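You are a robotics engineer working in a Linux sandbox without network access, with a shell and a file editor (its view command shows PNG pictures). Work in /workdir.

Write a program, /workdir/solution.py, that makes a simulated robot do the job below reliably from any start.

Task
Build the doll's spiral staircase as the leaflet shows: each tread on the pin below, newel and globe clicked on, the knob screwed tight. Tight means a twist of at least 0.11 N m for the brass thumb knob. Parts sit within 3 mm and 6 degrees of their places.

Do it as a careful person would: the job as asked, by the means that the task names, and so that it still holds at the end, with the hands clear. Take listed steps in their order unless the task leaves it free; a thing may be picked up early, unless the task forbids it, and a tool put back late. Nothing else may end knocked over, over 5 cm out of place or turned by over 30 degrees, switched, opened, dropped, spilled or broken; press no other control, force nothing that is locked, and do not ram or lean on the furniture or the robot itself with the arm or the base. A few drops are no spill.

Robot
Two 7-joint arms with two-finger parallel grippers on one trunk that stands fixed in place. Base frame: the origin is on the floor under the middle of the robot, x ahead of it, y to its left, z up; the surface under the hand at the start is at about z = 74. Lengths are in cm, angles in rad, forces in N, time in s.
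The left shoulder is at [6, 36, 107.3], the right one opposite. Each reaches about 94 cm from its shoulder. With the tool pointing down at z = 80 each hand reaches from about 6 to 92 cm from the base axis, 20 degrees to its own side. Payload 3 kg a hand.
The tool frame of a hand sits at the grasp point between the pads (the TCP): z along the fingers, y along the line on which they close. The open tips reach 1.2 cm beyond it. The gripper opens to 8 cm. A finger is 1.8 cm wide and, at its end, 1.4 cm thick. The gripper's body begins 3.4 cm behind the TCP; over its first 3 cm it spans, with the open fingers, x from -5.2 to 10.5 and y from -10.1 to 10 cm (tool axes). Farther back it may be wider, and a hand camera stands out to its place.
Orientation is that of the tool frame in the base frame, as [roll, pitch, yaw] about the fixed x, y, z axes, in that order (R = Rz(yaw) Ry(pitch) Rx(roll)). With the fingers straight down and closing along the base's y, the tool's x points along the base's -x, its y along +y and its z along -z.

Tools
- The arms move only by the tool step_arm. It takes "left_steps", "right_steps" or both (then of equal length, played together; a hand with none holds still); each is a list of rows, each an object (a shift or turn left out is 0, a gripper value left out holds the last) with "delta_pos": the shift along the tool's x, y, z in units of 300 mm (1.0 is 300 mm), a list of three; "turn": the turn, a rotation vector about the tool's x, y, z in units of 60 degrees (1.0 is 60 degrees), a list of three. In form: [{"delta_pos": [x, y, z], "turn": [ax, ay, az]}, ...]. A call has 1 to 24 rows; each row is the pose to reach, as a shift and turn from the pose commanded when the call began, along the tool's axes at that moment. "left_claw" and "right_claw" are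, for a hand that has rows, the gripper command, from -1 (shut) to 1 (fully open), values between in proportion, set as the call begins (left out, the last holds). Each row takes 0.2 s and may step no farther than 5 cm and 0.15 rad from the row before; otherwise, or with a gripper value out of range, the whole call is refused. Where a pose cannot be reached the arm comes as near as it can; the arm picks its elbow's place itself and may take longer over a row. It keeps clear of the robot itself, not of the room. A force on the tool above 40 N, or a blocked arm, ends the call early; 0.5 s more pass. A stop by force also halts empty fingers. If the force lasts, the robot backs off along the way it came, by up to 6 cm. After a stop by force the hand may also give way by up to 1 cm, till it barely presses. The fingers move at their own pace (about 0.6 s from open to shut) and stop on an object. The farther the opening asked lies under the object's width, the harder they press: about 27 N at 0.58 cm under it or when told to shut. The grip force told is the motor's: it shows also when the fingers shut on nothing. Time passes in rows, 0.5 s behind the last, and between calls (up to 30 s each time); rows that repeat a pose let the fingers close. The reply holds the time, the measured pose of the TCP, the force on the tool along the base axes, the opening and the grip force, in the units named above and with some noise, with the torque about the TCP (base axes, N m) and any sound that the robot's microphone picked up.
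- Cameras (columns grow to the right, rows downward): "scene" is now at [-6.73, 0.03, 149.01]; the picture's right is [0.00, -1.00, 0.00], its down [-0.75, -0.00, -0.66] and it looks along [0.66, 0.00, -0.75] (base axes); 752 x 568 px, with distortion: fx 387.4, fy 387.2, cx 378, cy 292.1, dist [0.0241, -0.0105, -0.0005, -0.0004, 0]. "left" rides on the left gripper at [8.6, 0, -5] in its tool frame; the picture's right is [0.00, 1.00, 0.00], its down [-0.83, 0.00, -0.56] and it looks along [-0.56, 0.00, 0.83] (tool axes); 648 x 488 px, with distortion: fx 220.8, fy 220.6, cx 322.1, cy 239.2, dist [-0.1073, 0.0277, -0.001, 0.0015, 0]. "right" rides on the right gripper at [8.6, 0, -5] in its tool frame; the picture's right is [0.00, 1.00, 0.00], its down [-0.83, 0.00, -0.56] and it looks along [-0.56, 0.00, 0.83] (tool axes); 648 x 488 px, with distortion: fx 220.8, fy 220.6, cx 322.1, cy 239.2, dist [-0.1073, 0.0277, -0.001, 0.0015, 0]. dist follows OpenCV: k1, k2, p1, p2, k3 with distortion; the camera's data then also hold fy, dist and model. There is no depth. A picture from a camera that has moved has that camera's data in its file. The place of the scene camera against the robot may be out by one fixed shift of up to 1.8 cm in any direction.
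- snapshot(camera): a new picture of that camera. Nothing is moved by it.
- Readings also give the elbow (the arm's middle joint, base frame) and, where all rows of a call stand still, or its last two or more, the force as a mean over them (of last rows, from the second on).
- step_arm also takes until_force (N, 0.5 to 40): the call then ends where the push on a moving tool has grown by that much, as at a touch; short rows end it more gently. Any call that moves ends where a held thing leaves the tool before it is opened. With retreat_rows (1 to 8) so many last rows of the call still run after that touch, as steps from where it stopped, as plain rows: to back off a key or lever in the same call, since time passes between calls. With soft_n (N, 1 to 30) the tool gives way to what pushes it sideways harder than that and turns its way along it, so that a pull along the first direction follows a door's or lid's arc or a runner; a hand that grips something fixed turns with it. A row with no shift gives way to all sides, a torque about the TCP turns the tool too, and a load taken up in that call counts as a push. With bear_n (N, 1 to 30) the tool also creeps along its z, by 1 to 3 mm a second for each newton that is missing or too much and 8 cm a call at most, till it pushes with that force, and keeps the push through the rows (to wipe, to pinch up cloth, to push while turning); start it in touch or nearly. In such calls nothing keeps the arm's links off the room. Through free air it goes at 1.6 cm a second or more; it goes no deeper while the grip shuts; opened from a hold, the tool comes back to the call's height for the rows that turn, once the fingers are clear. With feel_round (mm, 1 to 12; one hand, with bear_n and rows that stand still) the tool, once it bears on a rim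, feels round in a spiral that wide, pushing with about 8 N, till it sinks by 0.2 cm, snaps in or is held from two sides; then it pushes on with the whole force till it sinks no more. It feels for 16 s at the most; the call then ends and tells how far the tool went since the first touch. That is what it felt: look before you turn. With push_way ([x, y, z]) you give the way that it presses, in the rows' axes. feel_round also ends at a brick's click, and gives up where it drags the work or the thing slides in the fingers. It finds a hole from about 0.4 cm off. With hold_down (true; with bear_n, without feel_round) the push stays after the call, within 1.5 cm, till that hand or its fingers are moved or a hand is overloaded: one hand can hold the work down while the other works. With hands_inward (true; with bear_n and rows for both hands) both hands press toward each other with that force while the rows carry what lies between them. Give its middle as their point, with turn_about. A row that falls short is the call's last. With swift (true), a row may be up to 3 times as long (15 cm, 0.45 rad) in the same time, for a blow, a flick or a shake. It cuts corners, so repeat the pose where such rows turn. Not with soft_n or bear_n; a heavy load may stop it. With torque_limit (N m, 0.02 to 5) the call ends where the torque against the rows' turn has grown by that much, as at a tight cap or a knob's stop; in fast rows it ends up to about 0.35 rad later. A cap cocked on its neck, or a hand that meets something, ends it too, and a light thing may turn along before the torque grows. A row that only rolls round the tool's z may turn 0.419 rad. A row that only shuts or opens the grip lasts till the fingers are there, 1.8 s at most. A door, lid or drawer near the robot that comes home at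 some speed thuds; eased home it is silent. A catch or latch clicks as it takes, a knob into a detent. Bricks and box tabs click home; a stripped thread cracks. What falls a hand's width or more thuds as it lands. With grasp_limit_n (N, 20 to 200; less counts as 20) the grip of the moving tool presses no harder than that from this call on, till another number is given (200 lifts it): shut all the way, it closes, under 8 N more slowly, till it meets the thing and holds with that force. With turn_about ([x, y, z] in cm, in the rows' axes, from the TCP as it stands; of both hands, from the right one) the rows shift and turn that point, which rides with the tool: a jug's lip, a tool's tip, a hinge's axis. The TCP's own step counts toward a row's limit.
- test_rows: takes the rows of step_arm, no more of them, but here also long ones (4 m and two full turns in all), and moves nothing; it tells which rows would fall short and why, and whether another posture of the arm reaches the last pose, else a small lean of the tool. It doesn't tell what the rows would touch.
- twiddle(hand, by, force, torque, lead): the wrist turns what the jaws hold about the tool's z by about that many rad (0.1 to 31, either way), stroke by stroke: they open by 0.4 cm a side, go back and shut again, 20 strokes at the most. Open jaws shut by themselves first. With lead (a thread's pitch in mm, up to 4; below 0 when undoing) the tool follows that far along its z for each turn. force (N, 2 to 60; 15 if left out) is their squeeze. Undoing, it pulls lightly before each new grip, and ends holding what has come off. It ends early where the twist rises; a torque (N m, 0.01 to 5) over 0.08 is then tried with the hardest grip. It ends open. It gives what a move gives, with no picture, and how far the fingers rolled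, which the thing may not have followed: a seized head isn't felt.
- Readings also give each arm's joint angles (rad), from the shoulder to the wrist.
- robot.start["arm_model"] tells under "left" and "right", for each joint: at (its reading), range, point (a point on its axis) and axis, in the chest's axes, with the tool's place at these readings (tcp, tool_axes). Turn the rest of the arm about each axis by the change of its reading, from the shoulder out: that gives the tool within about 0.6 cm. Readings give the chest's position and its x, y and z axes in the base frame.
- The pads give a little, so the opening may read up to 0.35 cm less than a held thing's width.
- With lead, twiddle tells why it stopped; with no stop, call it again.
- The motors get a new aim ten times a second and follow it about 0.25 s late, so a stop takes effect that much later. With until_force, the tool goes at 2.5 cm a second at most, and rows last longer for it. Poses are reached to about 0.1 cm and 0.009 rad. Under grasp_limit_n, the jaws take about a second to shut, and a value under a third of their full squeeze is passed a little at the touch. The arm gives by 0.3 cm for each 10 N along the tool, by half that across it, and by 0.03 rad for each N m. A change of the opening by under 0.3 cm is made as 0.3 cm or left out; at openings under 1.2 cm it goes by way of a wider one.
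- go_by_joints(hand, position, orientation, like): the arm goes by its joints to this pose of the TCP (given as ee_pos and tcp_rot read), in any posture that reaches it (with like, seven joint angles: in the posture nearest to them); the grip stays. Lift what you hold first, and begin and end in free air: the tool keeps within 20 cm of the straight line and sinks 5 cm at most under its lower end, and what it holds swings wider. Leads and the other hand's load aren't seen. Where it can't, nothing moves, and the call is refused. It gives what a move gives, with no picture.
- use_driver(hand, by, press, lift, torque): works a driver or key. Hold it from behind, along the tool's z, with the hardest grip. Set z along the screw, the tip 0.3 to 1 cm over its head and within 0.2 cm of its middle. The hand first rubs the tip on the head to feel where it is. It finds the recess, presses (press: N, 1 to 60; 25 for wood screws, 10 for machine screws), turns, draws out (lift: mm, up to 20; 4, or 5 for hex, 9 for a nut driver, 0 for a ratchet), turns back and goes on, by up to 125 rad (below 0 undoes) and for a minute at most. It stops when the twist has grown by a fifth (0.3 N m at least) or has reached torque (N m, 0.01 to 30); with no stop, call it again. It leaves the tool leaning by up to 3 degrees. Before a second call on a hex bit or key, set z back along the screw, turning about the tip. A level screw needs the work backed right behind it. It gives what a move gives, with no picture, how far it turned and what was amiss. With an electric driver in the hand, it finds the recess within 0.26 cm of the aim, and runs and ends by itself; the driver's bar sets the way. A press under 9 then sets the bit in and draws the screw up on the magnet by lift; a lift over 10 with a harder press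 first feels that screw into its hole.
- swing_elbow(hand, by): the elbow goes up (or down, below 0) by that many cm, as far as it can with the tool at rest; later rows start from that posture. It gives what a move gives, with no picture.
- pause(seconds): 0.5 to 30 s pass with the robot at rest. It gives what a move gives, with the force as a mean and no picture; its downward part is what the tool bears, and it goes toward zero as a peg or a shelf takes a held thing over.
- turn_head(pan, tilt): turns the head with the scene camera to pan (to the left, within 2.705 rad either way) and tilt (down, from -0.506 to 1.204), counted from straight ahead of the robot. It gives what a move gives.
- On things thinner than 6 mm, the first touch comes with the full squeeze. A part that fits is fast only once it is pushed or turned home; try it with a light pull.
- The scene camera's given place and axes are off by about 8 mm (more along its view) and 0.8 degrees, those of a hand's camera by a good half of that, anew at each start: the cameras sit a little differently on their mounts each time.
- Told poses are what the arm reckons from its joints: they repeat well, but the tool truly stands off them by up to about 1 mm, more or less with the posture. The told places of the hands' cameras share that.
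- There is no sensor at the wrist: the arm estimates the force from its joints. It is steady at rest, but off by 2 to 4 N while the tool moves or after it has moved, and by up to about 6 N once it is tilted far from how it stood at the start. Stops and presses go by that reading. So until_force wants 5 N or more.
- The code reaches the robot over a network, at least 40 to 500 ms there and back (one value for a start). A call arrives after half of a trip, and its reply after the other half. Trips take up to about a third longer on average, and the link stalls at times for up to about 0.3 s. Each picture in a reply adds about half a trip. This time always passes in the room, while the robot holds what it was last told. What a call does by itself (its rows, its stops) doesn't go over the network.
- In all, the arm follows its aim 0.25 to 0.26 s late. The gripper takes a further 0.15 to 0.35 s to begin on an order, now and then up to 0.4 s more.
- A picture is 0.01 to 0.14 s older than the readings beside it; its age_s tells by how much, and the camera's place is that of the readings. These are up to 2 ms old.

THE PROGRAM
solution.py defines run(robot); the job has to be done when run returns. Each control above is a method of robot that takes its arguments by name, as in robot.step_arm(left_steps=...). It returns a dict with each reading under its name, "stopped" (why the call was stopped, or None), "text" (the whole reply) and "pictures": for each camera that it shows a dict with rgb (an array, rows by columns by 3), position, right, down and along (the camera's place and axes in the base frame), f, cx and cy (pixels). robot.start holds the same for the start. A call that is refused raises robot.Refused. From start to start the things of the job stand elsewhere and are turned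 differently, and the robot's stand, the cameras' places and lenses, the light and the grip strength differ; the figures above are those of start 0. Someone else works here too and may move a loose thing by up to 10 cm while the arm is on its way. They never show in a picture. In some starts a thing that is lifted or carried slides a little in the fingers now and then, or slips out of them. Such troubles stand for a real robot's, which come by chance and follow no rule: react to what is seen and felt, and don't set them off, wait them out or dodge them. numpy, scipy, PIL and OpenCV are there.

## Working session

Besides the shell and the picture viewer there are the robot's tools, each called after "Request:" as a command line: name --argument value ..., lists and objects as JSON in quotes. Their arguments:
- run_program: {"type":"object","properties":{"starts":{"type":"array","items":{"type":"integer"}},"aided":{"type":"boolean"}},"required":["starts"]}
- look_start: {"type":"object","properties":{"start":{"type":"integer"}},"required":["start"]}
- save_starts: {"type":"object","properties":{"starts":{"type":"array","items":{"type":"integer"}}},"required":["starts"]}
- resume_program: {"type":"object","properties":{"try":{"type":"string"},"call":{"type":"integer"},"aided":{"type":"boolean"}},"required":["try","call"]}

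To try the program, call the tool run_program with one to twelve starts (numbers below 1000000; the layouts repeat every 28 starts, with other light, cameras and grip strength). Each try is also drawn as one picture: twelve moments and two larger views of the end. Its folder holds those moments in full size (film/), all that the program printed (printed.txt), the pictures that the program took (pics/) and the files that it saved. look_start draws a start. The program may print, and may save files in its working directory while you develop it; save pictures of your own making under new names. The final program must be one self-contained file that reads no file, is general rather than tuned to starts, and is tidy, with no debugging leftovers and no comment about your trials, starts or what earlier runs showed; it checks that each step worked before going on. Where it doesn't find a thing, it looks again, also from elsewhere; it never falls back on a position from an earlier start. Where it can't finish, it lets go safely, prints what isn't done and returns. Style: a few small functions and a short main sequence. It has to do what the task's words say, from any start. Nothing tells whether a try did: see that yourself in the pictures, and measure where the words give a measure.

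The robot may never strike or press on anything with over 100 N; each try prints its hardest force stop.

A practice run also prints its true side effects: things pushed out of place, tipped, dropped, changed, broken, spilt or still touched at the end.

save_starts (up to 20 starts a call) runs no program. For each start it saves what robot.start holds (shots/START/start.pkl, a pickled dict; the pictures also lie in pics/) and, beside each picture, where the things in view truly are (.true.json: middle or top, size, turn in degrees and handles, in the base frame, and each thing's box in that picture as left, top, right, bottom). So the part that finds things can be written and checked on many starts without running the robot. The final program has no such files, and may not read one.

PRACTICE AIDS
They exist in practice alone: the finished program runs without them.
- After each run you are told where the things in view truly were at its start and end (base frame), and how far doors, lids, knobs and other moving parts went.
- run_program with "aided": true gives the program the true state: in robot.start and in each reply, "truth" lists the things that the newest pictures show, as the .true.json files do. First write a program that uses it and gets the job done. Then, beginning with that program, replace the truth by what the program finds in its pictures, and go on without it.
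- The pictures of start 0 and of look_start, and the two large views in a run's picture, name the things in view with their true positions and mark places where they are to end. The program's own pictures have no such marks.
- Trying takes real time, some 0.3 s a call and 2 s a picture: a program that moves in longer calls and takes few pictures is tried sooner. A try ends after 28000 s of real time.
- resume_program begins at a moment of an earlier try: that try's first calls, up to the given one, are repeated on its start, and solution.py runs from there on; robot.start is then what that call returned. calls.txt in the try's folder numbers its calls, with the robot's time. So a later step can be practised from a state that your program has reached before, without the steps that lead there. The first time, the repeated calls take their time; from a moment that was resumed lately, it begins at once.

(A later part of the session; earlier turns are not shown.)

```bash
cd /workdir; cat src/p3_floor.py src/p7s_search.py; cat dev/devhooks.py dev/main.py dev/notes.py dev/st.py
```

```text
# ---------------------------------------------------------------- the chequered floor

SQUARE = np.array([2.3125, 2.5])
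FLOOR_HEIGHT = 2.3


def chequer(points):
    """+1 on a light square, -1 on a dark one, 0 beside the floor."""
    cells = np.floor(points / SQUARE)
    return np.where(np.all((cells >= -4) & (cells < 4), -1), 1 - 2 * (cells.sum(-1) % 2), 0)


def spot_floor(view, table_z):
    """How well the chequers show in a picture (0 to 1), and their rough pose."""
    step, half, reach = 0.4, np.array([48.0, 56.0]), 13.2
    middle = shift(65, 0, table_z + FLOOR_HEIGHT)
    light = np.log(plan_view(view, view.rgb.mean(2), middle, half, step) + 20)
    light = np.tanh(4 * (light - cv2.GaussianBlur(light, (0, 0), 2.5 / step)))
    line = np.arange(-reach, reach + step / 2, step)
    grid = np.stack(np.meshgrid(line, line, indexing="ij"), -1)
    best = (0.0, None)
    for yaw in range(-90, 90, 3):
        pattern = chequer(grid @ about("z", yaw)[:2, :2]).astype(np.float32)
        match = cv2.matchTemplate(light, pattern, cv2.TM_CCORR) / np.abs(pattern).sum()
        if match.max() > best[0]:
            at = np.array(np.unravel_index(match.argmax(), match.shape)) * step + reach - half
            best = (match.max(), middle @ shift(*at) @ about("z", yaw))
    return best


def chequer_corners(view, floor):
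    """The corners seen near their expected places: on the floor, and in the picture."""
    step, half, size, slack = 0.05, 10.0, 12, 18
    flat = plan_view(view, view.rgb.mean(2), floor, (half, half), step)
    signs = np.sign(np.arange(-size, size + 1, dtype=np.float32))
    corners, seen = [], []
    for cell in itertools.product(range(-3, 4), repeat=2):
        row, col = np.rint((cell * SQUARE + half) / step).astype(int)
        span = size + slack
        patch = flat[row - span:row + span + 1, col - span:col + span + 1]
        match = cv2.matchTemplate(patch, np.outer(signs, signs), cv2.TM_CCOEFF_NORMED)
        _, top, _, at = cv2.minMaxLoc(match * (-1) ** (sum(cell) % 2))
        if top > 0.82:
            guess = np.float32([[[col + at[0] - slack, row + at[1] - slack]]])
            exact = cv2.cornerSubPix(flat, guess, (8, 8), (-1, -1), (3, 30, 0.01))[0, 0]
            corners.append([*(cell * SQUARE), 0])
            seen.append([*(exact[::-1] * step - half), 0])
    return np.reshape(corners, (-1, 3)), view.project(carry(floor, np.reshape(seen, (-1, 3))))


def spot_pads(views):
    """Where the point between the open pads lies in the frame of that hand's camera."""
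    views = [view.from_tool() for view in views]
    for view in views:
        view.opening = None
    at, _ = fit(views, PADS, np.eye(4), (0.5, FIXED), WIDE)
    return carry(inverse(views[0].camera), at[:3, 3])


def calibrate(views, table_z):
    """The pose of the floor's middle and each hand camera's mounting error."""
    spotted = [(view, *spot_floor(view, table_z)) for view in views]
    rough = max(spotted, key=lambda entry: entry[1])[2]
    guesses = {view: floor if abs(heading(inverse(rough) @ floor)) < 90 else floor @ about("z", 180)
               for view, score, floor in spotted if score > 0.3 and apart(floor, rough)[0] < 2.2}

    def unpack(x):
        return rough @ pose(x[:3]) @ about("z", x[3]), dict(zip(HANDS, x[4:].reshape(2, 6)))

    def misfit(x):
        floor, mounts = unpack(x)
        errors = [(view.correct(mounts[view.hand]).project(carry(floor, corners)) - pixels).ravel()
                  for view, corners, pixels in seen]
        errors += [300 * (carry(view.correct(mounts[view.hand]).camera, at) - view.tool[:3, 3]) for view, at in pads]
        return np.concatenate(errors + [x[4:] / np.tile([0.5] * 3 + [0.01] * 3, 2)])

    x, pads = np.zeros(16), []
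    for _ in range(3):
        seen = [(view, *chequer_corners(view, floor)) for view, floor in guesses.items()]
        seen = [entry for entry in seen if len(entry[1]) >= 12]
        if any(sum(entry[0].hand == hand for entry in seen) < 3 for hand in HANDS):
            raise Trouble("the chequered floor does not show well enough")
        x = least_squares(misfit, x, loss="soft_l1", f_scale=0.5, x_scale="jac").x
        floor, mounts = unpack(x)
        guesses = {view.correct(mounts[view.hand]): floor for view in views}
        own = [[view for view in views if view.hand == hand] for hand in HANDS]
        pads = [(some[0], spot_pads(some)) for some in own]
    if np.median(np.abs(misfit(x))) > 0.8:
        raise Trouble("the pictures of the chequered floor disagree")
    return floor, mounts


def colour_cast(views, floor):
    """The tint of the floor's dark squares, as a camera sees them."""
    middles = (np.array(list(np.ndindex(8, 8))) - 3.5) * SQUARE
    dark = carry(floor, np.c_[middles, np.zeros(64)][chequer(middles) < 0])
    seen = np.concatenate([sample(view.rgb, view.project(dark)[None])[0][in_sight(view, dark)] for view in views])
    return np.median((seen + 1) / (seen[:, 1:2] + 1), 0)


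# ---------------------------------------------------------------- finding the loose parts

CELL, LAYER, LAYERS, BORDER = 0.3, 0.5, 14, 22
SEARCHED = ((-26, 22), (-54, 54))
LEVEL = ((0.4, 0.4, 0.05), (FIXED, FIXED, 0.15))
KIT = {LANDING: 1, TREAD: 11, TOPIARY: 1, NEWEL: 1, KNOB: 1, GLOBE: 1, COLLAR: 1}
LEANS = {TOPIARY: (0, 90), NEWEL: (0, 90), KNOB: (0, 40, 90, 135), GLOBE: (0,), COLLAR: (0, 45, 90)}


def attitudes(model):
    """The ways in which a part can rest, with its middle over the origin."""
    if model.round:
        rests = [about("y", angle) for angle in LEANS[model]]
    else:
        hull, downs = ConvexHull(model.points).equations, [-UP]
        depths = -(hull[:, :3] @ model.cloud.mean(0) + hull[:, 3])
        for normal, depth in zip(hull[:, :3], depths):
            if depth <= depths[hull[:, :3] @ normal > 0.95].min() and max(downs @ normal) < 0.95:
                downs.append(normal)
        rests = [pose(axes=Rotation.align_vectors([-UP], [down])[0].as_matrix()) for down in downs]
    for rest in rests:
        rest = moved(rest, -np.r_[carry(rest, model.middle)[:2], carry(rest, model.points)[:, 2].min()])
        for angle in range(0, 360, 15 if not model.round else 30 if lean(rest) > 1 else 360):
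            yield about("z", angle) @ rest


def colour_volume(room, views):
    """Layers of cells over the ground, and for each colour how much each cell looks like it."""
    x, y = np.meshgrid(*(np.arange(*span, CELL) for span in SEARCHED), indexing="ij")
    ground = carry(room.floor, np.stack([x, y, 0 * x], -1))
    ground[..., 2] = room.level(ground)
    cells = np.concatenate([ground + (layer + 0.5) * LAYER * UP for layer in range(LAYERS)])
    sums, total = dict.fromkeys(COLOURS, 0.0), 1e-5
    for view in views:
        rows, cols = view.rgb.shape[:2]
        coarse = np.mgrid[4:cols:8, 4:rows:8].T
        clear = in_sight(view, view.eye + 30 * view.rays(coarse)).reshape(coarse.shape[:2])
        clear = cv2.resize(cv2.erode(np.float32(clear), None), (cols, rows))
        pixels = view.project(cells)
        weight = sample(clear, pixels) / np.float32(np.sum((cells - view.eye) ** 2, -1))
        total = total + weight
        sums = {colour: sums[colour] + weight * sample(likeness(view.smooth, colour), pixels) for colour in COLOURS}
    volume = {colour: (sums[colour] / total).reshape(LAYERS, *x.shape) for colour in COLOURS}
    # Beside the mat a part may also stick out at the mat's height.
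    beside = ground[..., 2] < ground[..., 2].min() + 0.1
    for values in volume.values():
        values[:-2] = np.maximum(values[:-2], values[2:] * beside)
    return cells.reshape(LAYERS, *ground.shape), volume


def resemblance(volume, model, attitude):
    """For each ground cell, how much more of the part's colours show within it than around it."""
    scores, shares = [], []
    for colour, inner in model.bulk.items():
        inner = carry(attitude, inner)
        around = (inner[:, None] + polar(0.9, np.arange(0, 360, 45))).reshape(-1, 3)
        around = thinned(around[cKDTree(inner[:, :2]).query(around[:, :2])[0] > 0.75], 0.9)
        rows, cols = np.array(volume[colour].shape[1:]) - 2 * BORDER
        means = []
        for points in (inner, around):
            layers = np.clip(points[:, 2] // LAYER, 0, LAYERS - 1).astype(int)
            corners = np.clip(np.rint(points[:, :2] / CELL).astype(int) + BORDER, 0, 2 * BORDER)
            means.append(sum(volume[colour][layer, row:row + rows, col:col + cols]
                             for layer, (row, col) in zip(layers, corners)) / len(points))
        scores.append(means[0] - means[1])
        shares.append(len(inner))
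    return np.average(scores, 0, shares)


def grounded(room, model, at):
    """A pose set down on the ground and, where it overhangs a step, also tipped over that."""
    cloud = carry(at, model.cloud)
    foot = cloud[cloud[:, 2] < cloud[:, 2].min() + 0.3]
    centre, levels = foot.mean(0), room.level(foot)
    slope = np.linalg.lstsq((foot - centre)[:, :2], levels - levels.mean(), rcond=0.1)[0]
    for tip in [np.zeros(3), np.cross([*slope, 0], UP)][:1 + (np.ptp(levels) > 0)]:
        tipped = pose(centre, turn(tip)) @ pose(-centre) @ at
        cloud = carry(tipped, model.cloud)
        yield moved(tipped, (room.level(cloud) - cloud[:, 2]).max() * UP)


def candidates(room, ground, volume, model, rests):
    """Likely spots for a part, the likeliest first, each with its score and some rough poses."""
    scores = np.float32([resemblance(volume, model, rest) for rest in rests])
    best = scores.max(0) * (room.wall_gaps(ground) > 0)
    leans = np.round([lean(rest) for rest in rests])
    while best.max() > 0.1:
        distance = np.linalg.norm(ground - ground[np.unravel_index(best.argmax(), best.shape)], axis=2)
        near = distance < 2.6
        local = scores[:, near]
        ranked = np.argsort(-local.max(1))[:len(rests) if model.round else 16]
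        chosen = [k for angle in np.unique(leans) for k in ranked[leans[ranked] == angle][:4]]
        rough = [pose(ground[near][local[k].argmax()], room.floor[:3, :3]) @ rests[k] for k in chosen]
        yield best.max(), [at for guess in rough for at in grounded(room, model, guess)]
        best[distance < (2.6 if model.round else 4.5)] = 0


def best_of(views, model, guesses, reaches):
    return max([fit(views, model, guess, (0.8, 0.3), reaches) for guess in guesses], key=lambda found: found[1])


def best_fit(room, views, model, guesses):
    """The best outline fit from several rough poses; a part that stands flat is set level."""
    middle = carry(guesses[0], model.middle[None])
    views = [view for view in views if in_sight(view, middle)[0]]
    views = sorted(views, key=lambda view: np.linalg.norm(view.eye - middle))[:7]
    at, _ = best_of(views[:4], model, guesses, WIDE[1:5])
    # The balusters can also match one place too far round.
    at, quality = best_of(views, model, [at @ about("z", angle) for angle in ((0,) if model.round else (-7, 0, 7))], WIDE[2:])
    if model is GLOBE:
        at = pose(carry(at, model.middle) - model.middle)
    if model is COLLAR and lean(at) > 90:
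        at = at @ pose(2 * model.middle) @ about("x", 180)
    flat, *overhanging = grounded(room, model, pose(at[:3, 3]) @ about("z", heading(at)))
    if lean(at) < (5 if overhanging else 20) and apart(at, flat)[0] < 0.6:
        return fit(views, model, flat, LEVEL, WIDE[2:])
    return at, quality


def find_parts(room, views):
    """Adds to the room's things the parts of the kit that it lacks, as far as the views show them."""
    cells, colours = colour_volume(room, views)
    for fallen in (False, False, True):
        known = np.concatenate([room.fixtures()] + [thing.cloud for thing in room.things])
        free = cKDTree(known).query(cells, distance_upper_bound=1.2)[0] > 1.2
        volume = {colour: np.pad(values * free, [(0, 0)] + [(BORDER, BORDER)] * 2, "edge") for colour, values in colours.items()}
        offers = []
        for model in filter(room.lacks, KIT):
            rests = [rest for rest in attitudes(model) if fallen or model.round or lean(rest) < 1]
            spots = candidates(room, cells[0] - LAYER / 2 * UP, volume, model, rests)
            for score, guesses in itertools.islice(spots, room.lacks(model) + 3):
                at, quality = best_fit(room, views, model, guesses)
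                offers += [(quality + score / 2, Thing(model, at))] * int(quality > GOOD_FIT)
        for _, thing in sorted(offers, key=lambda offer: -offer[0]):
            room.admit(thing)


# Where the hand cameras look from, in the floor's frame and mirrored for the right hand: x, y, z, facing, tilt.
LOOKOUTS = [(-25, 38, 24, 180, 0), (-12, 38, 24, 180, 0), (-2, 32, 24, 180, 0), (-12, 19, 24, 180, 0),
            (-25, 19, 24, 180, 0), (-28, 2, 22, 180, 0), (-18, 4, 21, 170, 0), (-18, 0, 34, 180, 25),
            (-6, 18, 34, 110, 30), (-2, 21, 21, 95, 5)]
MORE_LOOKOUTS = [(-30, 48, 22, 170, 10), (-16, 50, 22, 170, 10), (-3, 46, 22, 170, 0), (2, 36, 22, 110, 15),
                 (-14, 30, 22, 150, 25), (-22, 26, 20, 120, 25), (-24, 8, 19, 180, 20), (-8, 10, 34, 180, 15)]


def survey(room, lookouts):
    """Pictures from those lookouts that each hand can reach."""
    views = []
    for arm in room.arms:
        room.park(arm.other)
        arm.grip(8)
        for x, y, z, facing, tilt in lookouts:
            goal = room.floor @ tool((x, arm.side * y, z), arm.side * facing, tilt) @ shift(*-CAMERA)
            if np.min(room.margins(arm, [goal], 8)) > 2.5 and room.reach(arm, goal):
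                views.append(arm.view())
    return views


def take_stock(room, place=None, views=()):
    """Finds all the loose parts anew; one may be on its way into a place."""
    views = list(views) or survey(room, LOOKOUTS)
    for more in ([], MORE_LOOKOUTS):
        views += survey(room, more) if more else []
        room.things = [thing for thing in room.things if thing.placed]
        if place:
            at, quality = best_fit(room, views, place.model, place.on_the_way())
            if quality > GOOD_FIT + 0.05 and np.linalg.norm((at - place.pose)[:2, 3]) < 0.6:
                room.admit(Thing(place.model, at))
        find_parts(room, views)
        if not any(map(room.lacks, KIT)):
            break


def find_floor(room):
    """Draws the hands back and finds the floor roughly, turning the head if need be."""
    for arm in room.arms:
        raised = moved(arm.pose, max(TABLE_Z + 34 - arm.pose[2, 3], 0) * UP)
        arm.run(raised, tool((52, 42 * arm.side, TABLE_Z + 34), 180))
    for pan in (0.0, 0.5, -0.5):
        room.robot.turn_head(pan=pan, tilt=0.85)
        score, floor = spot_floor(View(room.robot.snapshot(camera="scene")["pictures"]["scene"]), TABLE_Z)
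        if score > 0.3:
            return floor
    raise Trouble("the chequered floor is not in sight")


def get_bearings(room):
    """Finds the floor, calibrates the hand cameras on it and finds the parts."""
    room.floor = find_floor(room)
    views = survey(room, LOOKOUTS)
    try:
        room.floor, mounts = calibrate(views, TABLE_Z)
    except Trouble:
        views += survey(room, MORE_LOOKOUTS)
        room.floor, mounts = calibrate(views, TABLE_Z)
    for arm in room.arms:
        own = [view for view in views if view.hand == arm.hand]
        arm.mount, arm.cast = mounts[arm.hand], colour_cast(own, room.floor)
        for view in own:
            view.balance(arm.cast)
    take_stock(room, views=views)


import pickle,time,os,inspect
np.set_printoptions(precision=3,suppress=True,linewidth=200)
NOTE=[0];SPY=[None];SAVED=set()
_bal=View.balance
def _balance(self,cast): self.cast=cast;return _bal(self,cast)
View.balance=_balance
_vinit=View.__init__
def _init(self,*a,**k):
    _vinit(self,*a,**k);self.key=SPY[0].calls if SPY[0] else 0
View.__init__=_init
def _dump(v): return dict(key=v.key,hand=v.hand,tool=v.tool,opening=v.opening,focus=v.focus,centre=v.centre,dist=v.dist,camera=v.camera,told=v.told,cast=v.cast)
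def rpy(at):
    h=heading(at);return np.r_[unit(np.cross(UP,at[:3,2]))[:2]*lean(at),h].round(1)
def note(tag,views,model,at,quality,guess=None,**more):
    NOTE[0]+=1
    pickle.dump(dict(tag=tag,views=[_dump(v) for v in views],model=model.name,at=at,quality=quality,guess=guess,**more),open(f'note{NOTE[0]:03d}.pkl','wb'))
    d='' if guess is None else f'd {(at[:3,3]-guess[:3,3]).round(2)} {np.degrees(turn_vector(at[:3,:3]@guess[:3,:3].T)).round(1)}'
    print(f'[{NOTE[0]}] c{SPY[0].calls} {tag} {model.name} '+('' if tag=='hold' else f'at {at[:3,3].round(2)} {rpy(at)} ')+f'{d} q {quality:.2f}',*[f'{k} {v}' for k,v in more.items()])
_fit=fit
def fit(views,model,guess,*a,**k):
    at,q=_fit(views,model,guess,*a,**k)
    if len(views)<=4 and a[1:]!=((2,),) and inspect.stack(0)[1].function not in QUIET: note(inspect.stack(0)[1].function,views,model,at,q,guess)
    return at,q
QUIET={'setup','confirm','best_fit'}
_tinit=Trouble.__init__
def _trouble(self,*a): _tinit(self,*a);print('   TROUBLE c%d'%SPY[0].calls,*a);LOG.append('c%d %s'%(SPY[0].calls,a[0]))
Trouble.__init__=_trouble
class Spy:
    def __init__(s,robot): s._r=robot;s.start=robot.start;s.Refused=robot.Refused;s.calls=0;s.time=robot.start.get('time_s');s.truth={};s.last=None;SPY[0]=s
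    def __getattr__(s,name):
        f=getattr(s._r,name)
        def g(**k):
            s.calls+=1
            try: r=f(**k)
            except s.Refused as e: print('   REFUSED',s.calls,name,e);LOG.append('c%d refused %s'%(s.calls,name));raise
            if name=='go_by_joints': print('   SWING',s.calls,'off',np.round(np.array(r[k['hand']+'_joint angles'])-k['like'],2),'q2 %.2f'%k['like'][1],'dt %.1f'%(r['time_s']-s.time))
            s.time=r.get('time_s',s.time);s.last=r
            for t in r.get('truth') or []: s.truth[(t['name'],tuple(t['centre']))]=t
            if 'left_joint angles' in r: open('joints.txt','a').write(repr([s.calls]+[[r[h+k] for k in ('_ee_pos','_tcp_rot','_joint angles','_force')] for h in HANDS])+'\n')
            if r.get('stopped'): print('   STOP',s.calls,name,r['stopped'][:24] if 'as much as was asked' in r['stopped'] else r['stopped'][:200])
            snd=[l for l in r['text'].split('\n') if 'sound' in l.lower() or 'heard' in l.lower()]
            if snd: print('   SOUND',s.calls,snd)
            return r
        return g
MODELS={m.name:m for m in (TREAD,LANDING,NEWEL,GLOBE,TOPIARY,COLLAR,KNOB)}
def state_key(r): return '%.1f_%.0f'%(r['time_s'],r['left_ee_pos'][1])
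def save_state(room,**more):
    r=room.robot;r.readings=r.pause(seconds=0.5)
    st=dict(floor=room.floor,arms=[(a.mount,a.cast) for a in room.arms],things=[(t.model.name,t.pose,t.placed) for t in room.things],calls=r.calls,model=r.start['arm_model'],more=more,note=NOTE[0])
    os.makedirs('/workdir/states',exist_ok=True)
    pickle.dump(st,open('/workdir/states/%s.pkl'%state_key(r.readings),'wb'));pickle.dump(st,open('state%03d.pkl'%r.calls,'wb'));print('STATE call',r.calls,'time',r.time)
def load_state(robot):
    t=robot.start['time_s'];f='/workdir/states/%s.pkl'%state_key(robot.start)
    if t==0 or not os.path.exists(f): return None,None
    st=pickle.load(open(f,'rb'));robot.start=dict(robot.start,arm_model=st['model']);robot.calls=st['calls'];NOTE[0]=st['note']
    room=Room(robot);room.floor=st['floor']
    for a,(m,c) in zip(room.arms,st['arms']): a.mount,a.cast=m,c
    room.things=[Thing(MODELS[n],p,pl) for n,p,pl in st['things']]
    return room,st['more']
QUIET|={'spot_pads'}
_choose=choose
def choose(room,place):
    t=time.time();p=_choose(room,place)
    print(f'PLAN c{room.robot.calls} {place.model.name} z{place.pose[2,3]-room.floor[2,3]:.1f} {"" if p.place is place else "STOPOVER "+p.thing.model.name+" "}{p.arm.hand} {p.grasp.kind} {p.grasp.tilt} score {p.score:.2f} from {p.thing.pose[:3,3].round(1)} lean {lean(p.thing.pose):.0f} ({time.time()-t:.0f}s)')
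    return p
_stock=take_stock
def take_stock(room,*a,**k):
    _stock(room,*a,**k)
    print('STOCK c%d'%room.robot.calls,'lacks',[m.name for m in KIT if room.lacks(m)],' '.join(f'{t.model.name[:3]}{t.middle.round(1).tolist()}'+(f'L{lean(t.pose):.0f}' if lean(t.pose)>3 else '') for t in room.things if not t.placed))
_run=run;_gb=get_bearings
def get_bearings(room):
    if room.floor is None: _gb(room);save_state(room);print('floor',room.floor[:3,3],heading(room.floor))
def run(robot):
    global Room
    robot=Spy(robot);room,more=load_state(robot)
    if room: Room=lambda r:room
    _run(robot);summary()
LOG=[]
def summary():
    print('\n'*3+'.'*1500);print('SUMMARY t',SPY[0].time,'calls',SPY[0].calls,'|',' | '.join(LOG))
QUIET|={'best_of','<listcomp>'}
_cal=calibrate
def calibrate(views,z):
    r=_cal(views,z);pickle.dump(([_dump(v) for v in views],r),open('views.pkl','wb'));return r
QUIET|={'measure_hold'}
_mh=measure_hold
def measure_hold(arm,views=None):
    views=views or [arm.view()];before=arm.held;ok=_mh(arm,views);vs=[v.from_tool() for v in views]
    w=arm.pose@arm.held
    note('hold',vs,arm.load.model,arm.held,_fit(vs,arm.load.model,arm.held,(.02,.002),(2,))[1],before,w=(w[:3,3]-FLOOR[0][:3,3]).round(2).tolist()+rpy(w).tolist(),g=arm.opening)
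    return ok
FLOOR=[None];_fill=fill
def fill(room,place):
    FLOOR[0]=room.floor;c=room.robot.calls;_fill(room,place)
    if room.robot.calls>c: save_state(room)
_call=Arm.call
def _armcall(self,control,**k):
    r=_call(self,control,**k)
    if control=='twiddle' or 'feel_round' in k: print('   FELT',self.robot.calls,[l for l in r['text'].split('\n') if l.startswith(('fingers','strokes','the '))],self.pose[:3,3],self.opening)
    return r
Arm.call=_armcall
import sys;sys.path.insert(0,'/workdir/dev')
from data import *
ALL={m.name:m for m in globals().copy().values() if isinstance(m,Model)}
def rundir(run): return glob.glob(f'/workdir/runs/{run}*')[0]
import functools
@functools.cache
def picmap(run):
    P=sorted((f for f in glob.glob(rundir(run)+'/pics/*.png') if '/000_' not in f),key=lambda f:int(f.split('/')[-1].split('_')[0]))
    C=[int(l.split()[0]) for l in open(rundir(run)+'/calls.txt') if 'snapshot' in l]
    return dict(zip(C[::-1],P[::-1]))
def mkview(d,run):
    v=View.__new__(View);v.__dict__.update(d)
    v.rgb=np.float32(d['rgb'] if 'rgb' in d else cv2.imread(picmap(run)[d['key']])[...,::-1]);return v.balance(d['cast'])
def load(run,n):
    N=pickle.load(open(rundir(run)+f'/note{n:03d}.pkl','rb'));N['views']=[mkview(d,run) for d in N['views']];return N
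if __name__=='__main__':
    ims=[];L=[];full='-f' in sys.argv;a=[x for x in sys.argv[1:] if x[0]!='-'];size=320 if '-s' in sys.argv else 400
    for n in a[1:]:
        for n in (range(int(n.split(':')[0]),int(n.split(':')[1])+1) if ':' in n else [int(n)]):
            N=load(a[0],n)
            for v in N['views'][-1:] if '-l' in sys.argv else N['views']:
                if full:
                    im=np.uint8(v.rgb).copy();P=outline(v,ALL[N['model']],N['at'])[0]
                    for q in v.project(carry(N['at'],P))[::3]: im[np.clip(int(q[1]+.5),0,487),np.clip(int(q[0]+.5),0,647)]=(0,255,0)
                    ims.append(im[::-1,::-1][70:])
                else: ims.append(overlay(v,ALL[N['model']],N['at'],size,pad=20 if '-w' in sys.argv else 8))
                L.append(f"{n} {N['tag']} {N['quality']:.2f}")
    mont(ims,min(len(ims),3 if full else (6 if size==320 else 5)),labels=L)
import sys;sys.path.insert(0,'/workdir/dev')
from notes import *
NAMES={m.name:m for m in KIT}
class R: pass
def state(run,call=None):
    fs=sorted(glob.glob(rundir(run)+'/state*.pkl'));f=fs[-1] if call is None else rundir(run)+'/state%03d.pkl'%call if call>=0 else fs[0]
    st=pickle.load(open(f,'rb'));r=R();r.start=dict(pickle.load(open('/workdir/shots/0/start.pkl','rb')),arm_model=st['model']);room=Room(r);room.floor=st['floor']
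    for a,(m,c) in zip(room.arms,st['arms']): a.mount,a.cast=m,c;a.pose=room.parking(a)
    room.things=[Thing(NAMES[n],p,pl) for n,p,pl in st['things']]
    room.finished=[Thing(p.model,p.pose) for p in places(room)]
    return room
def show(p): return f'{p.score:.1f}{p.arm.hand[0]}{p.grasp.tilt}'+('h' if p.grasp.kind=='hub' else '') if p else 'NONE'
```

```bash
cd /workdir/runs; for s in 63 40 48 42 59 51 58 53; do echo "== $s"; grep SUMMARY 031_start$s/printed.txt | cut -c1-900; done; cat ../dev/main.py | head -50
```

```text
== 63
SUMMARY t 1714.2 calls 774 | c111 the globe is not where it should be | c221 the right arm fell short on its way (out of reach) | c437 refused go_by_joints | c439 refused go_by_joints | c441 refused go_by_joints | c442 refused go_by_joints | c443 refused go_by_joints | c444 refused go_by_joints | c445 refused go_by_joints | c446 refused go_by_joints | c447 refused go_by_joints | c448 refused go_by_joints | c510 refused go_by_joints | c511 refused go_by_joints | c512 refused go_by_joints | c513 refused go_by_joints | c515 refused go_by_joints | c515 no clear way for the right arm
== 40
SUMMARY t 1906.4 calls 911 | c326 the tread is not where it should be | c513 refused go_by_joints | c673 the tread has slipped out of the fingers | c712 the fingers cannot get at the tread | c751 the fingers cannot get at the tread | c790 the fingers cannot get at the tread | c830 the fingers cannot get at the tread | c869 the fingers cannot get at the tread | c908 the fingers cannot get at the tread | c908 the tread could not be put in its place
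== 48
SUMMARY t 1069.6 calls 599 | c113 the topiary does not go down into its place | c235 the topiary does not go down into its place | c354 the topiary does not go down into its place | c476 the topiary does not go down into its place | c481 the topiary has slipped out of the fingers | c518 the fingers cannot get at the topiary | c556 the fingers cannot get at the topiary | c596 the fingers cannot get at the topiary | c596 the topiary could not be put in its place
== 42
SUMMARY t 1498.5 calls 684 | c57 the topiary has slipped out of the fingers | c184 the fingers cannot get at the topiary | c313 the globe is not where it should be | c391 the globe does not click on | c402 the globe is not where it should be | c465 the knob is not where it should be | c535 the knob is not where it should be | c582 the globe is not where it should be | c633 the globe is not where it should be | c681 the globe is not where it should be | c681 the globe could not be put in its place
== 59
SUMMARY t 1447.5 calls 653 | c139 the globe does not click on | c222 the globe does not click on | c236 the globe is not where it should be | c305 the globe does not click on | c385 the globe does not click on | c399 the globe is not where it should be | c474 the globe does not click on | c561 the globe does not click on | c640 the globe does not click on | c640 the globe could not be put in its place
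== 51
SUMMARY t 1723.5 calls 805 | c612 the landing does not go down into its place | c782 the knob is not screwed down tight | c791 the knob is not screwed down tight | c800 the knob is not screwed down tight | c802 the knob could not be screwed tight
== 58
SUMMARY t 1253.8 calls 616 | c156 the globe does not click on | c237 the globe does not show in the fingers | c249 the globe is not where it should be | c309 the globe does not come up freely | c396 the globe does not click on | c474 the globe does not come up freely | c485 the globe is not where it should be | c543 the globe does not come up freely | c612 the globe is not where it should be | c612 the globe could not be put in its place
== 53
SUMMARY t 770.1 calls 346 | c343 the topiary could not be put in its place
QUIET|={'spot_pads'}
_choose=choose
def choose(room,place):
    t=time.time();p=_choose(room,place)
    print(f'PLAN c{room.robot.calls} {place.model.name} z{place.pose[2,3]-room.floor[2,3]:.1f} {"" if p.place is place else "STOPOVER "+p.thing.model.name+" "}{p.arm.hand} {p.grasp.kind} {p.grasp.tilt} score {p.score:.2f} from {p.thing.pose[:3,3].round(1)} lean {lean(p.thing.pose):.0f} ({time.time()-t:.0f}s)')
    return p
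_stock=take_stock
def take_stock(room,*a,**k):
    _stock(room,*a,**k)
    print('STOCK c%d'%room.robot.calls,'lacks',[m.name for m in KIT if room.lacks(m)],' '.join(f'{t.model.name[:3]}{t.middle.round(1).tolist()}'+(f'L{lean(t.pose):.0f}' if lean(t.pose)>3 else '') for t in room.things if not t.placed))
_run=run;_gb=get_bearings
def get_bearings(room):
    if room.floor is None: _gb(room);save_state(room);print('floor',room.floor[:3,3],heading(room.floor))
def run(robot):
    global Room
    robot=Spy(robot);room,more=load_state(robot)
    if room: Room=lambda r:room
    _run(robot);summary()
LOG=[]
def summary():
    print('\n'*3+'.'*1500);print('SUMMARY t',SPY[0].time,'calls',SPY[0].calls,'|',' | '.join(LOG))
QUIET|={'best_of','<listcomp>'}
_cal=calibrate
def calibrate(views,z):
    r=_cal(views,z);pickle.dump(([_dump(v) for v in views],r),open('views.pkl','wb'));return r
QUIET|={'measure_hold'}
_mh=measure_hold
def measure_hold(arm,views=None):
    views=views or [arm.view()];before=arm.held;ok=_mh(arm,views);vs=[v.from_tool() for v in views]
    w=arm.pose@arm.held
    note('hold',vs,arm.load.model,arm.held,_fit(vs,arm.load.model,arm.held,(.02,.002),(2,))[1],before,w=(w[:3,3]-FLOOR[0][:3,3]).round(2).tolist()+rpy(w).tolist(),g=arm.opening)
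    return ok
FLOOR=[None];_fill=fill
def fill(room,place):
    FLOOR[0]=room.floor;c=room.robot.calls;_fill(room,place)
    if room.robot.calls>c: save_state(room)
_call=Arm.call
def _armcall(self,control,**k):
    r=_call(self,control,**k)
    if control=='twiddle' or 'feel_round' in k: print('   FELT',self.robot.calls,[l for l in r['text'].split('\n') if l.startswith(('fingers','strokes','the '))],self.pose[:3,3],self.opening)
    return r
Arm.call=_armcall
```

```bash
cd /workdir/runs; for s in 63 40 51 59; do echo "== $s"; awk '/PLAN.* globe z/{f=1} /PLAN.* tread/{if(f)exit} f' 031_start$s/printed.txt | cut -c1-230 | head -40; done
```

```text
== 63
PLAN c106 globe z6.3 left waist 0 score 2.02 from [55.2 -7.4 74.9] lean 0 (2s)
[12] c111 refit globe at [55.19 -7.36 74.94] [-0.   0.   0.1] d [ 0.03 -0.01  0.  ] [-0. -0.  0.] q 0.01
   TROUBLE c111 the globe is not where it should be
the globe is not where it should be; looking again
STOCK c152 lacks [] col[64.7, 34.6, 76.0] kno[58.5, 19.3, 76.3] tre[69.2, 21.0, 78.7] tre[69.3, -16.6, 78.7] tre[69.3, -28.3, 78.7] tre[80.2, 18.3, 78.7] tre[59.3, -18.1, 78.7] tre[79.1, -16.6, 78.7] tre[55.1, 37.9, 78.7] tre[58.0
PLAN c152 globe z6.3 left waist 0 score 2.00 from [61.4 -8.8 74.9] lean 0 (1s)
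[13] c159 refit globe at [61.36 -8.78 74.93] [-0.  -0.   0.1] d [-0.06 -0.01 -0.01] [-0.  0.  0.] q 0.34
[14] c161 refit globe at [61.36 -8.77 74.92] [-0.   0.   0.1] d [-0.    0.   -0.01] [-0.  0. -0.] q 0.31
[15] c168 hold globe d [ 0.   -0.   -0.08] [-0. -0.  0.] q 0.59 w [-9.23, -0.02, 7.94, -0.1, -0.1, 149.9] g 1.56
[16] c168 look_at_guide newel at [67.76  4.63 76.37] [0. 0. 0.] d [-0.01  0.02 -0.01] [ 0.  0. -0.] q 0.39
   STOP 171 step_arm stopped in row 7 (left h
   STOP 172 step_arm stopped in row 2 (left hand): it sank and bears again, or is held from two sides; the commanded pose is now the measured one
   SOUND 172 ['heard: snap']
   FELT 172 ['the left tool went since the first touch: [-0.13, 0.11, -0.7]'] [67.77  4.64 84.37] 1.56
[17] c173 hold globe d [ 0.    0.01 -0.01] [-0.  0. -0.] q 0.48 w [-7.77, 2.65, 6.31, -0.4, -0.5, 150.0] g 1.56
STATE call 179 time 360.4
== 40
PLAN c131 globe z6.3 right waist 0 score 2.02 from [ 53. -13.  74.] lean 0 (2s)
[16] c137 refit globe at [ 52.86 -13.05  74.01] [-0.   0.  -0.1] d [-0.09 -0.03 -0.04] [0. 0. 0.] q 0.45
[17] c139 refit globe at [ 52.86 -13.06  74.  ] [ 0.   0.  -0.1] d [-0.   -0.01 -0.01] [0. 0. 0.] q 0.39
   SWING 144 off [ 0.01 -0.   -0.01 -0.    0.01 -0.   -0.01] q2 0.75 dt 2.1
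[18] c148 hold globe d [ 0.   -0.01 -0.  ] [-0.  0. -0.] q 0.51 w [-8.51, -0.36, 7.79, -0.3, -0.1, 165.2] g 1.49
[19] c148 look_at_guide newel at [67.74 -5.39 76.39] [-0.  -0.   0.1] d [-0.06 -0.03 -0.01] [-0. -0. -0.] q 0.44
   FELT 152 ['the right tool went since the first touch: [-0.19, -0.15, 0.01]'] [67.61 -5.51 84.17] 1.49
[20] c153 hold globe d [ 0.    0.01 -0.01] [-0. -0.  0.] q 0.40 w [-7.9, 2.46, 6.35, 0.1, -0.4, 165.2] g 1.49
   FELT 154 ['the right tool went since the first touch: [0.4, 0.18, -0.02]'] [67.99 -5.37 84.15] 1.49
[21] c155 hold globe d [ 0.    0.02 -0.  ] [-0.  0. -0.] q 0.40 w [-7.53, 2.6, 6.33, -0.6, 0.3, 164.9] g 1.49
[22] c157 hold globe d [0.   0.   0.02] [-0.  0.  0.] q 0.50 w [-7.22, 2.49, 7.15, -0.6, 0.1, 164.8] g 1.49
   FELT 160 ['the right tool went since the first touch: [-0.1, -0.01, 0.0]'] [67.67 -5.4  84.15] 1.49
[23] c161 hold globe d [ 0.    0.01 -0.  ] [-0.  0. -0.] q 0.41 w [-7.84, 2.6, 6.31, 0.2, 0.0, 164.8] g 1.49
   FELT 162 ['the right tool went since the first touch: [-0.22, -0.14, 0.0]'] [67.47 -5.53 84.16] 1.49
[24] c163 hold globe d [ 0.   -0.01 -0.01] [-0.  0. -0.] q 0.41 w [-8.04, 2.47, 6.33, 0.5, -0.1, 164.6] g 1.49
[25] c165 hold globe d [ 0.   -0.   -0.01] [-0.  0. -0.] q 0.51 w [-8.17, 2.33, 7.06, 0.4, 0.2, 164.6] g 1.49
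   STOP 167 step_arm stopped in row 8 (right 
   STOP 168 step_arm stopped in row 2 (right hand): it sank and bears again, or is held from two sides; the commanded pose is now the measured one
   SOUND 168 ['heard: snap']
   FELT 168 ['the right tool went since the first touch: [-0.26, -0.09, -0.69]'] [67.52 -5.47 84.07] 1.49
[26] c169 hold globe d [ 0.   -0.01  0.02] [-0.  0.  0.] q 0.42 w [-7.99, 2.5, 6.23, -0.3, -0.3, 164.8] g 1.49
STATE call 175 time 386.6
== 51
PLAN c92 globe z6.3 right waist 0 score 2.02 from [42.  -8.9 75. ] lean 0 (2s)
[12] c99 refit globe at [41.98 -8.93 74.96] [-0.  -0.  -0.6] d [-0.02 -0.02 -0.02] [ 0. -0.  0.] q 0.30
[13] c101 refit globe at [41.98 -8.92 74.94] [-0.  -0.  -0.6] d [-0.    0.01 -0.02] [-0. -0.  0.] q 0.28
[14] c110 hold globe d [ 0.    0.01 -0.02] [0. 0. 0.] q 0.64 w [-8.45, -0.27, 7.88, -0.1, 0.0, 164.7] g 1.51
[15] c110 look_at_guide newel at [47.66  4.59 76.43] [-0. -0. -0.] d [-0.03  0.01  0.02] [-0. -0. -0.] q 0.41
   STOP 113 step_arm stopped in row 11 (right
   FELT 114 ['the right tool went since the first touch: [0.06, -0.37, -0.01]'] [47.79  4.29 84.24] 1.51
[16] c115 hold globe d [ 0.   -0.    0.02] [ 0. -0.  0.] q 0.51 w [-7.61, 2.33, 6.33, 0.8, -0.3, 164.7] g 1.51
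   FELT 116 ['the right tool went since the first touch: [-0.37, 0.13, -0.03]'] [47.42  4.43 84.19] 1.5
[17] c117 hold globe d [ 0.    0.   -0.04] [-0.  0.  0.] q 0.53 w [-7.97, 2.46, 6.32, 0.4, -0.8, 164.0] g 1.5
[18] c119 hold globe d [ 0. -0.  0.] [0. 0. 0.] q 0.58 w [-8.14, 2.34, 6.93, 0.1, -0.4, 164.1] g 1.5
   STOP 121 step_arm stopped in row 7 (right 
   STOP 122 step_arm stopped in row 2 (right hand): it sank and bears again, or is held from two sides; the commanded pose is now the measured one
   SOUND 122 ['heard: snap']
   FELT 122 ['the right tool went since the first touch: [-0.22, -0.25, -0.68]'] [47.51  4.45 84.09] 1.5
[19] c123 hold globe d [ 0.   -0.01 -0.01] [-0.  0. -0.] q 0.53 w [-7.89, 2.47, 6.23, 0.4, -0.4, 165.2] g 1.5
STATE call 129 time 282.2
== 59
PLAN c99 globe z6.3 right waist 0 score 1.51 from [43.7  6.8 75. ] lean 0 (3s)
[12] c106 refit globe at [43.7   6.81 74.95] [ 0.   0.  -0.4] d [-0.01  0.02 -0.  ] [ 0.  0. -0.] q 0.38
[13] c108 refit globe at [43.7   6.81 74.96] [ 0.   0.  -0.4] d [ 0.   -0.    0.01] [ 0.  0. -0.] q 0.37
[14] c115 hold globe d [0.   0.04 0.04] [-0.  0. -0.] q 0.48 w [-6.97, -0.3, 7.74, -0.0, 0.1, -165.1] g 1.54
[15] c115 look_at_guide newel at [47.76  9.6  76.39] [ 0.  0. -0.] d [ 0.02  0.02 -0.01] [0. 0. 0.] q 0.39
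   FELT 119 ['the right tool went since the first touch: [0.05, -0.37, -0.04]'] [47.8   9.28 84.27] 1.54
[16] c120 hold globe d [ 0.   -0.   -0.03] [ 0.  0. -0.] q 0.38 w [-7.61, 2.32, 6.36, 0.8, -0.3, -164.5] g 1.54
   FELT 121 ['the right tool went since the first touch: [-0.15, 0.43, -0.03]'] [47.62  9.72 84.24] 1.54
[17] c122 hold globe d [ 0.   -0.   -0.05] [ 0.  0. -0.] q 0.40 w [-7.79, 2.71, 6.38, -1.0, -0.2, -167.2] g 1.54
[18] c124 hold globe d [0.   0.01 0.01] [ 0.  0. -0.] q 0.55 w [-7.82, 3.02, 7.13, -0.5, -0.2, -167.1] g 1.54
   STOP 126 step_arm stopped in row 11 (right
   FELT 127 ['the right tool went since the first touch: [0.06, -0.44, -0.03]'] [47.75  9.15 84.23] 1.52
[19] c128 hold globe d [ 0.   -0.02 -0.04] [ 0.  0. -0.] q 0.40 w [-7.66, 2.16, 6.39, 0.4, 0.1, -165.0] g 1.52
   FELT 129 ['the right tool went since the first touch: [-0.55, -0.02, -0.05]'] [47.18  9.11 84.15] 1.5
[20] c130 hold globe d [ 0.    0.01 -0.07] [ 0. -0.  0.] q 0.37 w [-8.22, 2.1, 6.38, -1.0, -0.7, -165.7] g 1.5
[21] c132 hold globe d [0.   0.02 0.01] [ 0.  0. -0.] q 0.46 w [-8.69, 2.19, 7.06, -1.2, -0.2, -165.5] g 1.5
   STOP 134 step_arm stopped in row 9 (right 
   STOP 135 step_arm stopped in row 2 (right hand): it sank and bears again, or is held from two sides; the commanded pose is now the measured one
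   FELT 135 ['the right tool went since the first touch: [0.45, 0.36, -0.61]'] [48.21 10.04 83.79] 1.52
[22] c136 hold globe d [-0.   -0.01  0.02] [ 0. -0. -0.] q 0.47 w [-7.23, 3.02, 5.99, -2.0, 0.7, -164.1] g 1.52
   TROUBLE c139 the globe does not click on
the globe does not click on; looking again
[23] c146 hold globe d [ 0.    0.01 -0.02] [0. 0. 0.] q 0.49 w [-11.01, 23.95, 0.53, 0.0, -0.0, -0.1] g 1.52
[24] c152 refit globe at [44.62 31.05 74.98] [-0. -0.  0.] d [ 0.16  0.07 -0.01] [-0. -0.  0.] q 0.38
STOCK c191 lacks [] kno[42.9, 15.6, 76.3] col[34.7, 2.9, 76.0] tre[49.3, -23.3, 78.7] tre[50.8, -13.1, 78.7] tre[49.3, 22.0, 78.7] tre[39.5, -11.6, 78.7] tre[60.7, -8.9, 78.7] tre[39.4, -23.4, 78.7] tre[38.4, 41.2, 78.7] tre[60.0,
PLAN c191 globe z6.3 left waist 0 score 1.73 from [44.6 31.1 75. ] lean 0 (3s)
   SWING 194 off [-0.02 -0.    0.02  0.01 -0.01 -0.01  0.01] q2 0.16 dt 2.2
   SWING 195 off [-0.1  -0.    0.1  -0.   -0.01  0.    0.01] q2 0.04 dt 2.1
   SWING 196 off [-0.13  0.    0.14 -0.    0.01  0.   -0.01] q2 -0.05 dt 2.1
   SWING 200 off [-0.07 -0.    0.07 -0.    0.01  0.   -0.01] q2 -0.05 dt 2.5
   SWING 201 off [-0.14 -0.    0.15  0.    0.03  0.   -0.03] q2 -0.05 dt 2.4
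   SWING 202 off [-0.22 -0.    0.23 -0.    0.03  0.01 -0.02] q2 -0.05 dt 2.4
   SWING 203 off [-0.08  0.    0.08  0.    0.01 -0.01 -0.01] q2 -0.05 dt 2.7
[25] c205 refit globe at [44.72 31.07 74.97] [-0.  -0.  -0.4] d [0.08 0.   0.01] [-0.  0.  0.] q 0.36
[26] c207 refit globe at [44.72 31.06 74.98] [-0.  -0.  -0.4] d [ 0.   -0.    0.01] [-0.  0.  0.] q 0.32
[27] c214 hold globe d [ 0.    0.03 -0.02] [-0. -0.  0.] q 0.61 w [-6.99, -0.3, 7.73, 0.1, -0.1, -164.8] g 1.52
[28] c214 look_at_guide newel at [47.73  9.33 76.4 ] [-0.  0. -0.] d [-0.   -0.25  0.  ] [-0.  0. -0.] q 0.12
   STOP 217 step_arm stopped in row 8 (left h
   STOP 218 step_arm stopped in row 2 (left hand): it sank and bears again, or is held from two sides; the commanded pose is now the measured one
   FELT 218 ['the left tool went since the first touch: [0.67, 0.36, -1.07]'] [48.49  9.97 83.86] 1.54
```

```bash
cd /workdir/runs; awk '/PLAN.* topiary/{f=1} f' 031_start48/printed.txt | cut -c1-200 | head -60; grep floor 031_start48/printed.txt | head -3
```

```text
PLAN c40 topiary z0.0 right waist 15 score 0.74 from [62.9 -0.2 75. ] lean 0 (66s)
   SWING 44 off [-0.01  0.    0.01 -0.   -0.01 -0.    0.01] q2 0.25 dt 2.4
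   SWING 45 off [-0.03 -0.    0.03  0.   -0.01 -0.    0.  ] q2 0.25 dt 2.3
   SWING 49 off [-0.01  0.    0.01  0.   -0.01  0.    0.01] q2 0.63 dt 2.0
   SWING 50 off [-0.01  0.    0.01  0.   -0.01  0.    0.  ] q2 0.62 dt 2.1
[1] c52 refit topiary at [62.83 -0.1  75.05] [ 0.   0.  -0.3] d [-0.06  0.07  0.02] [ 0. -0.  0.] q 0.60
[2] c54 refit topiary at [62.83 -0.1  75.08] [ 0.   0.  -0.3] d [ 0.   -0.    0.02] [-0. -0. -0.] q 0.59
   SWING 59 off [-0.   -0.    0.   -0.   -0.    0.01 -0.  ] q2 0.69 dt 1.7
   SWING 60 off [ 0.   -0.01 -0.01  0.01  0.01 -0.01  0.  ] q2 0.91 dt 1.8
[3] c62 hold topiary d [ 0.15  0.03 -0.02] [-0. -0. -0.] q 0.47 w [6.38, 10.62, 1.29, -0.3, 0.1, 15.3] g 2.17
[4] c62 look_at_guide ring at [82.34 -5.11 76.44] [-0.  0.  0.] d [-0.09  0.03  0.06] [-0.  0.  0.] q 0.78
   STOP 65 step_arm stopped in row 7 (right hand): the arm was blocked (hand on something outside); the commanded pose is now the measured one
[5] c66 hold topiary d [-0.01  0.01  0.01] [-0. -0. -0.] q 0.53 w [7.33, 8.27, 1.74, 0.3, -1.3, 15.1] g 2.17
[6] c68 hold topiary d [-0.02 -0.02  0.01] [ 0. -0.  0.] q 0.53 w [7.27, 8.18, 2.76, 0.3, -1.1, 15.1] g 2.17
   STOP 70 step_arm stopped in row 9 (right hand): the arm was blocked (hand on something outside); the commanded pose is now the measured one
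[7] c71 hold topiary d [ 0.01  0.   -0.01] [-0.  -0.2  0. ] q 0.50 w [7.45, 8.39, 1.69, 0.4, -1.1, 15.3] g 2.17
[8] c73 hold topiary d [-0.03  0.    0.01] [0. 0. 0.] q 0.53 w [7.5, 8.31, 2.66, 0.4, -1.0, 15.1] g 2.17
   STOP 75 step_arm stopped in row 8 (right hand): the arm was blocked (hand on something outside); the commanded pose is now the measured one
[9] c76 hold topiary d [ 0.03  0.01 -0.02] [0. 0. 0.] q 0.50 w [7.39, 8.34, 1.66, 0.4, -1.1, 15.3] g 2.17
[10] c78 hold topiary d [-0.03 -0.    0.03] [-0. -0. -0.] q 0.54 w [7.37, 8.25, 2.64, 0.4, -0.9, 15.2] g 2.17
   STOP 80 step_arm stopped in row 8 (right 
[11] c81 hold topiary d [ 0.01 -0.   -0.05] [ 0.  -0.6 -0. ] q 0.52 w [6.86, 8.16, 0.57, -0.0, 0.6, 14.9] g 2.17
[12] c83 hold topiary d [0.01 0.   0.03] [-0.   0.2  0. ] q 0.53 w [6.94, 7.89, 1.71, -0.2, 0.4, 14.9] g 2.17
   STOP 85 step_arm stopped in row 7 (right 
[13] c86 hold topiary d [-0.01  0.01 -0.02] [-0.  -0.2  0. ] q 0.49 w [6.86, 7.85, 0.56, 0.3, -0.2, 15.0] g 2.17
[14] c88 hold topiary d [-0.05 -0.01 -0.02] [-0.  -0.5 -0. ] q 0.53 w [6.76, 7.76, 1.71, 0.1, 0.7, 15.0] g 2.17
   STOP 90 step_arm stopped in row 7 (right 
[15] c91 hold topiary d [0.01 0.01 0.02] [0.  0.1 0. ] q 0.50 w [6.97, 7.81, 0.58, -0.4, 0.1, 15.0] g 2.17
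[16] c93 hold topiary d [-0.01  0.   -0.01] [ 0. -0.  0.] q 0.55 w [6.94, 7.64, 1.73, -0.4, 0.1, 14.8] g 2.17
[17] c96 hold topiary d [ 0.03  0.   -0.  ] [-0.  -0.1  0. ] q 0.53 w [7.41, 8.21, 0.8, 0.4, -0.6, 15.1] g 2.17
[18] c98 hold topiary d [-0.01 -0.02 -0.01] [0. 0. 0.] q 0.52 w [7.08, 7.91, 1.06, 0.1, 0.0, 15.0] g 2.17
   STOP 100 step_arm stopped in row 6 (right 
[19] c101 hold topiary d [-0.    0.01 -0.01] [-0.  -0.2 -0. ] q 0.50 w [6.9, 8.04, 0.54, 0.1, 0.3, 15.1] g 2.17
[20] c103 hold topiary d [-0.03  0.    0.03] [-0.  0. -0.] q 0.53 w [6.9, 8.05, 1.67, 0.1, 0.2, 15.0] g 2.17
   STOP 105 step_arm stopped in row 7 (right 
[21] c106 hold topiary d [ 0.03 -0.01 -0.04] [ 0. -0.  0.] q 0.48 w [6.76, 7.81, 0.59, 0.1, 0.3, 15.0] g 2.17
[22] c108 hold topiary d [-0.06  0.01  0.03] [-0. -0.  0.] q 0.56 w [6.72, 7.72, 1.71, -0.3, -0.2, 15.1] g 2.17
   STOP 110 step_arm stopped in row 7 (right 
[23] c111 hold topiary d [ 0.02  0.   -0.03] [-0.  -0.3 -0. ] q 0.47 w [6.99, 7.64, 0.57, -0.4, 0.0, 15.1] g 2.17
[24] c113 hold topiary d [-0.03  0.01  0.04] [-0. -0. -0.] q 0.55 w [6.93, 7.58, 1.78, 0.0, 0.1, 15.0] g 2.17
   TROUBLE c113 the topiary does not go down into its place
the topiary does not go down into its place; looking again
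   SWING 118 off [-0.03 -0.    0.03  0.   -0.01 -0.01  0.01] q2 0.21 dt 2.4
[25] c120 hold topiary d [-0.01 -0.01 -0.01] [-0. -0. -0.] q 0.44 w [-6.09, -29.94, 0.58, 0.0, 0.1, 0.0] g 2.17
   STOP 121 step_arm stopped in row 13 (right
[26] c126 refit topiary at [ 69.31 -42.89  75.09] [-0. -0. -0.] d [-0.13  0.06  0.1 ] [-0. -0. -0.] q 0.54
   SWING 128 off [-0.01 -0.    0.01  0.   -0.   -0.01  0.01] q2 0.39 dt 2.2
   SWING 129 off [ 0.05  0.01 -0.05 -0.01  0.02  0.01 -0.01] q2 0.37 dt 2.0
   SWING 130 off [ 0.02  0.   -0.02  0.    0.01 -0.   -0.  ] q2 0.35 dt 2.3
STOCK c165 lacks [] new[58.8, -13.6, 78.5] kno[58.4, -6.0, 76.3] top[69.3, -42.9, 77.6] col[63.7, -22.0, 76.0] tre[69.3, -31.6, 78.7] tre[67.4, 8.2, 78.7] tre[70.6, 17.8, 78.8] lan[79.5, -46.8, 78.7] 
PLAN c165 topiary z0.0 right waist 30 score 0.54 from [ 69.3 -42.9  75. ] lean 0 (14s)
   SWING 167 off [-0.02  0.    0.02 -0.   -0.02  0.    0.01] q2 0.56 dt 2.0
   SWING 168 off [-0.03  0.    0.03 -0.   -0.02  0.    0.01] q2 0.52 dt 1.9
   SWING 172 off [-0.01  0.    0.01  0.   -0.01  0.    0.01] q2 0.59 dt 2.1
   SWING 173 off [-0.    0.    0.   -0.    0.    0.01  0.  ] q2 0.68 dt 2.1
[27] c175 refit topiary at [ 69.36 -42.88  75.08] [-0.   0.   0.8] d [0.02 0.05 0.08] [-0.  0. -0.] q 0.61
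[28] c177 refit topiary at [ 69.36 -42.88  75.11] [-0.   0.   0.8] d [-0.   -0.    0.03] [-0.  0.  0.] q 0.56
   SWING 182 off [-0.    0.    0.01 -0.01 -0.01  0.01  0.  ] q2 0.81 dt 2.0
[29] c184 hold topiary d [ 0.12  0.04 -0.07] [ 0.  -0.6  0. ] q 0.52 w [4.99, 5.56, 1.23, 0.3, 0.1, -44.9] g 2.24
[30] c184 look_at_guide ring at [82.43 -5.14 76.39] [-0.  0.  0.] d [0. 0. 0.] [-0.  0.  0.] q 0.10
floor [ 75.433 -12.944  76.387] 0.020356558894282232
```

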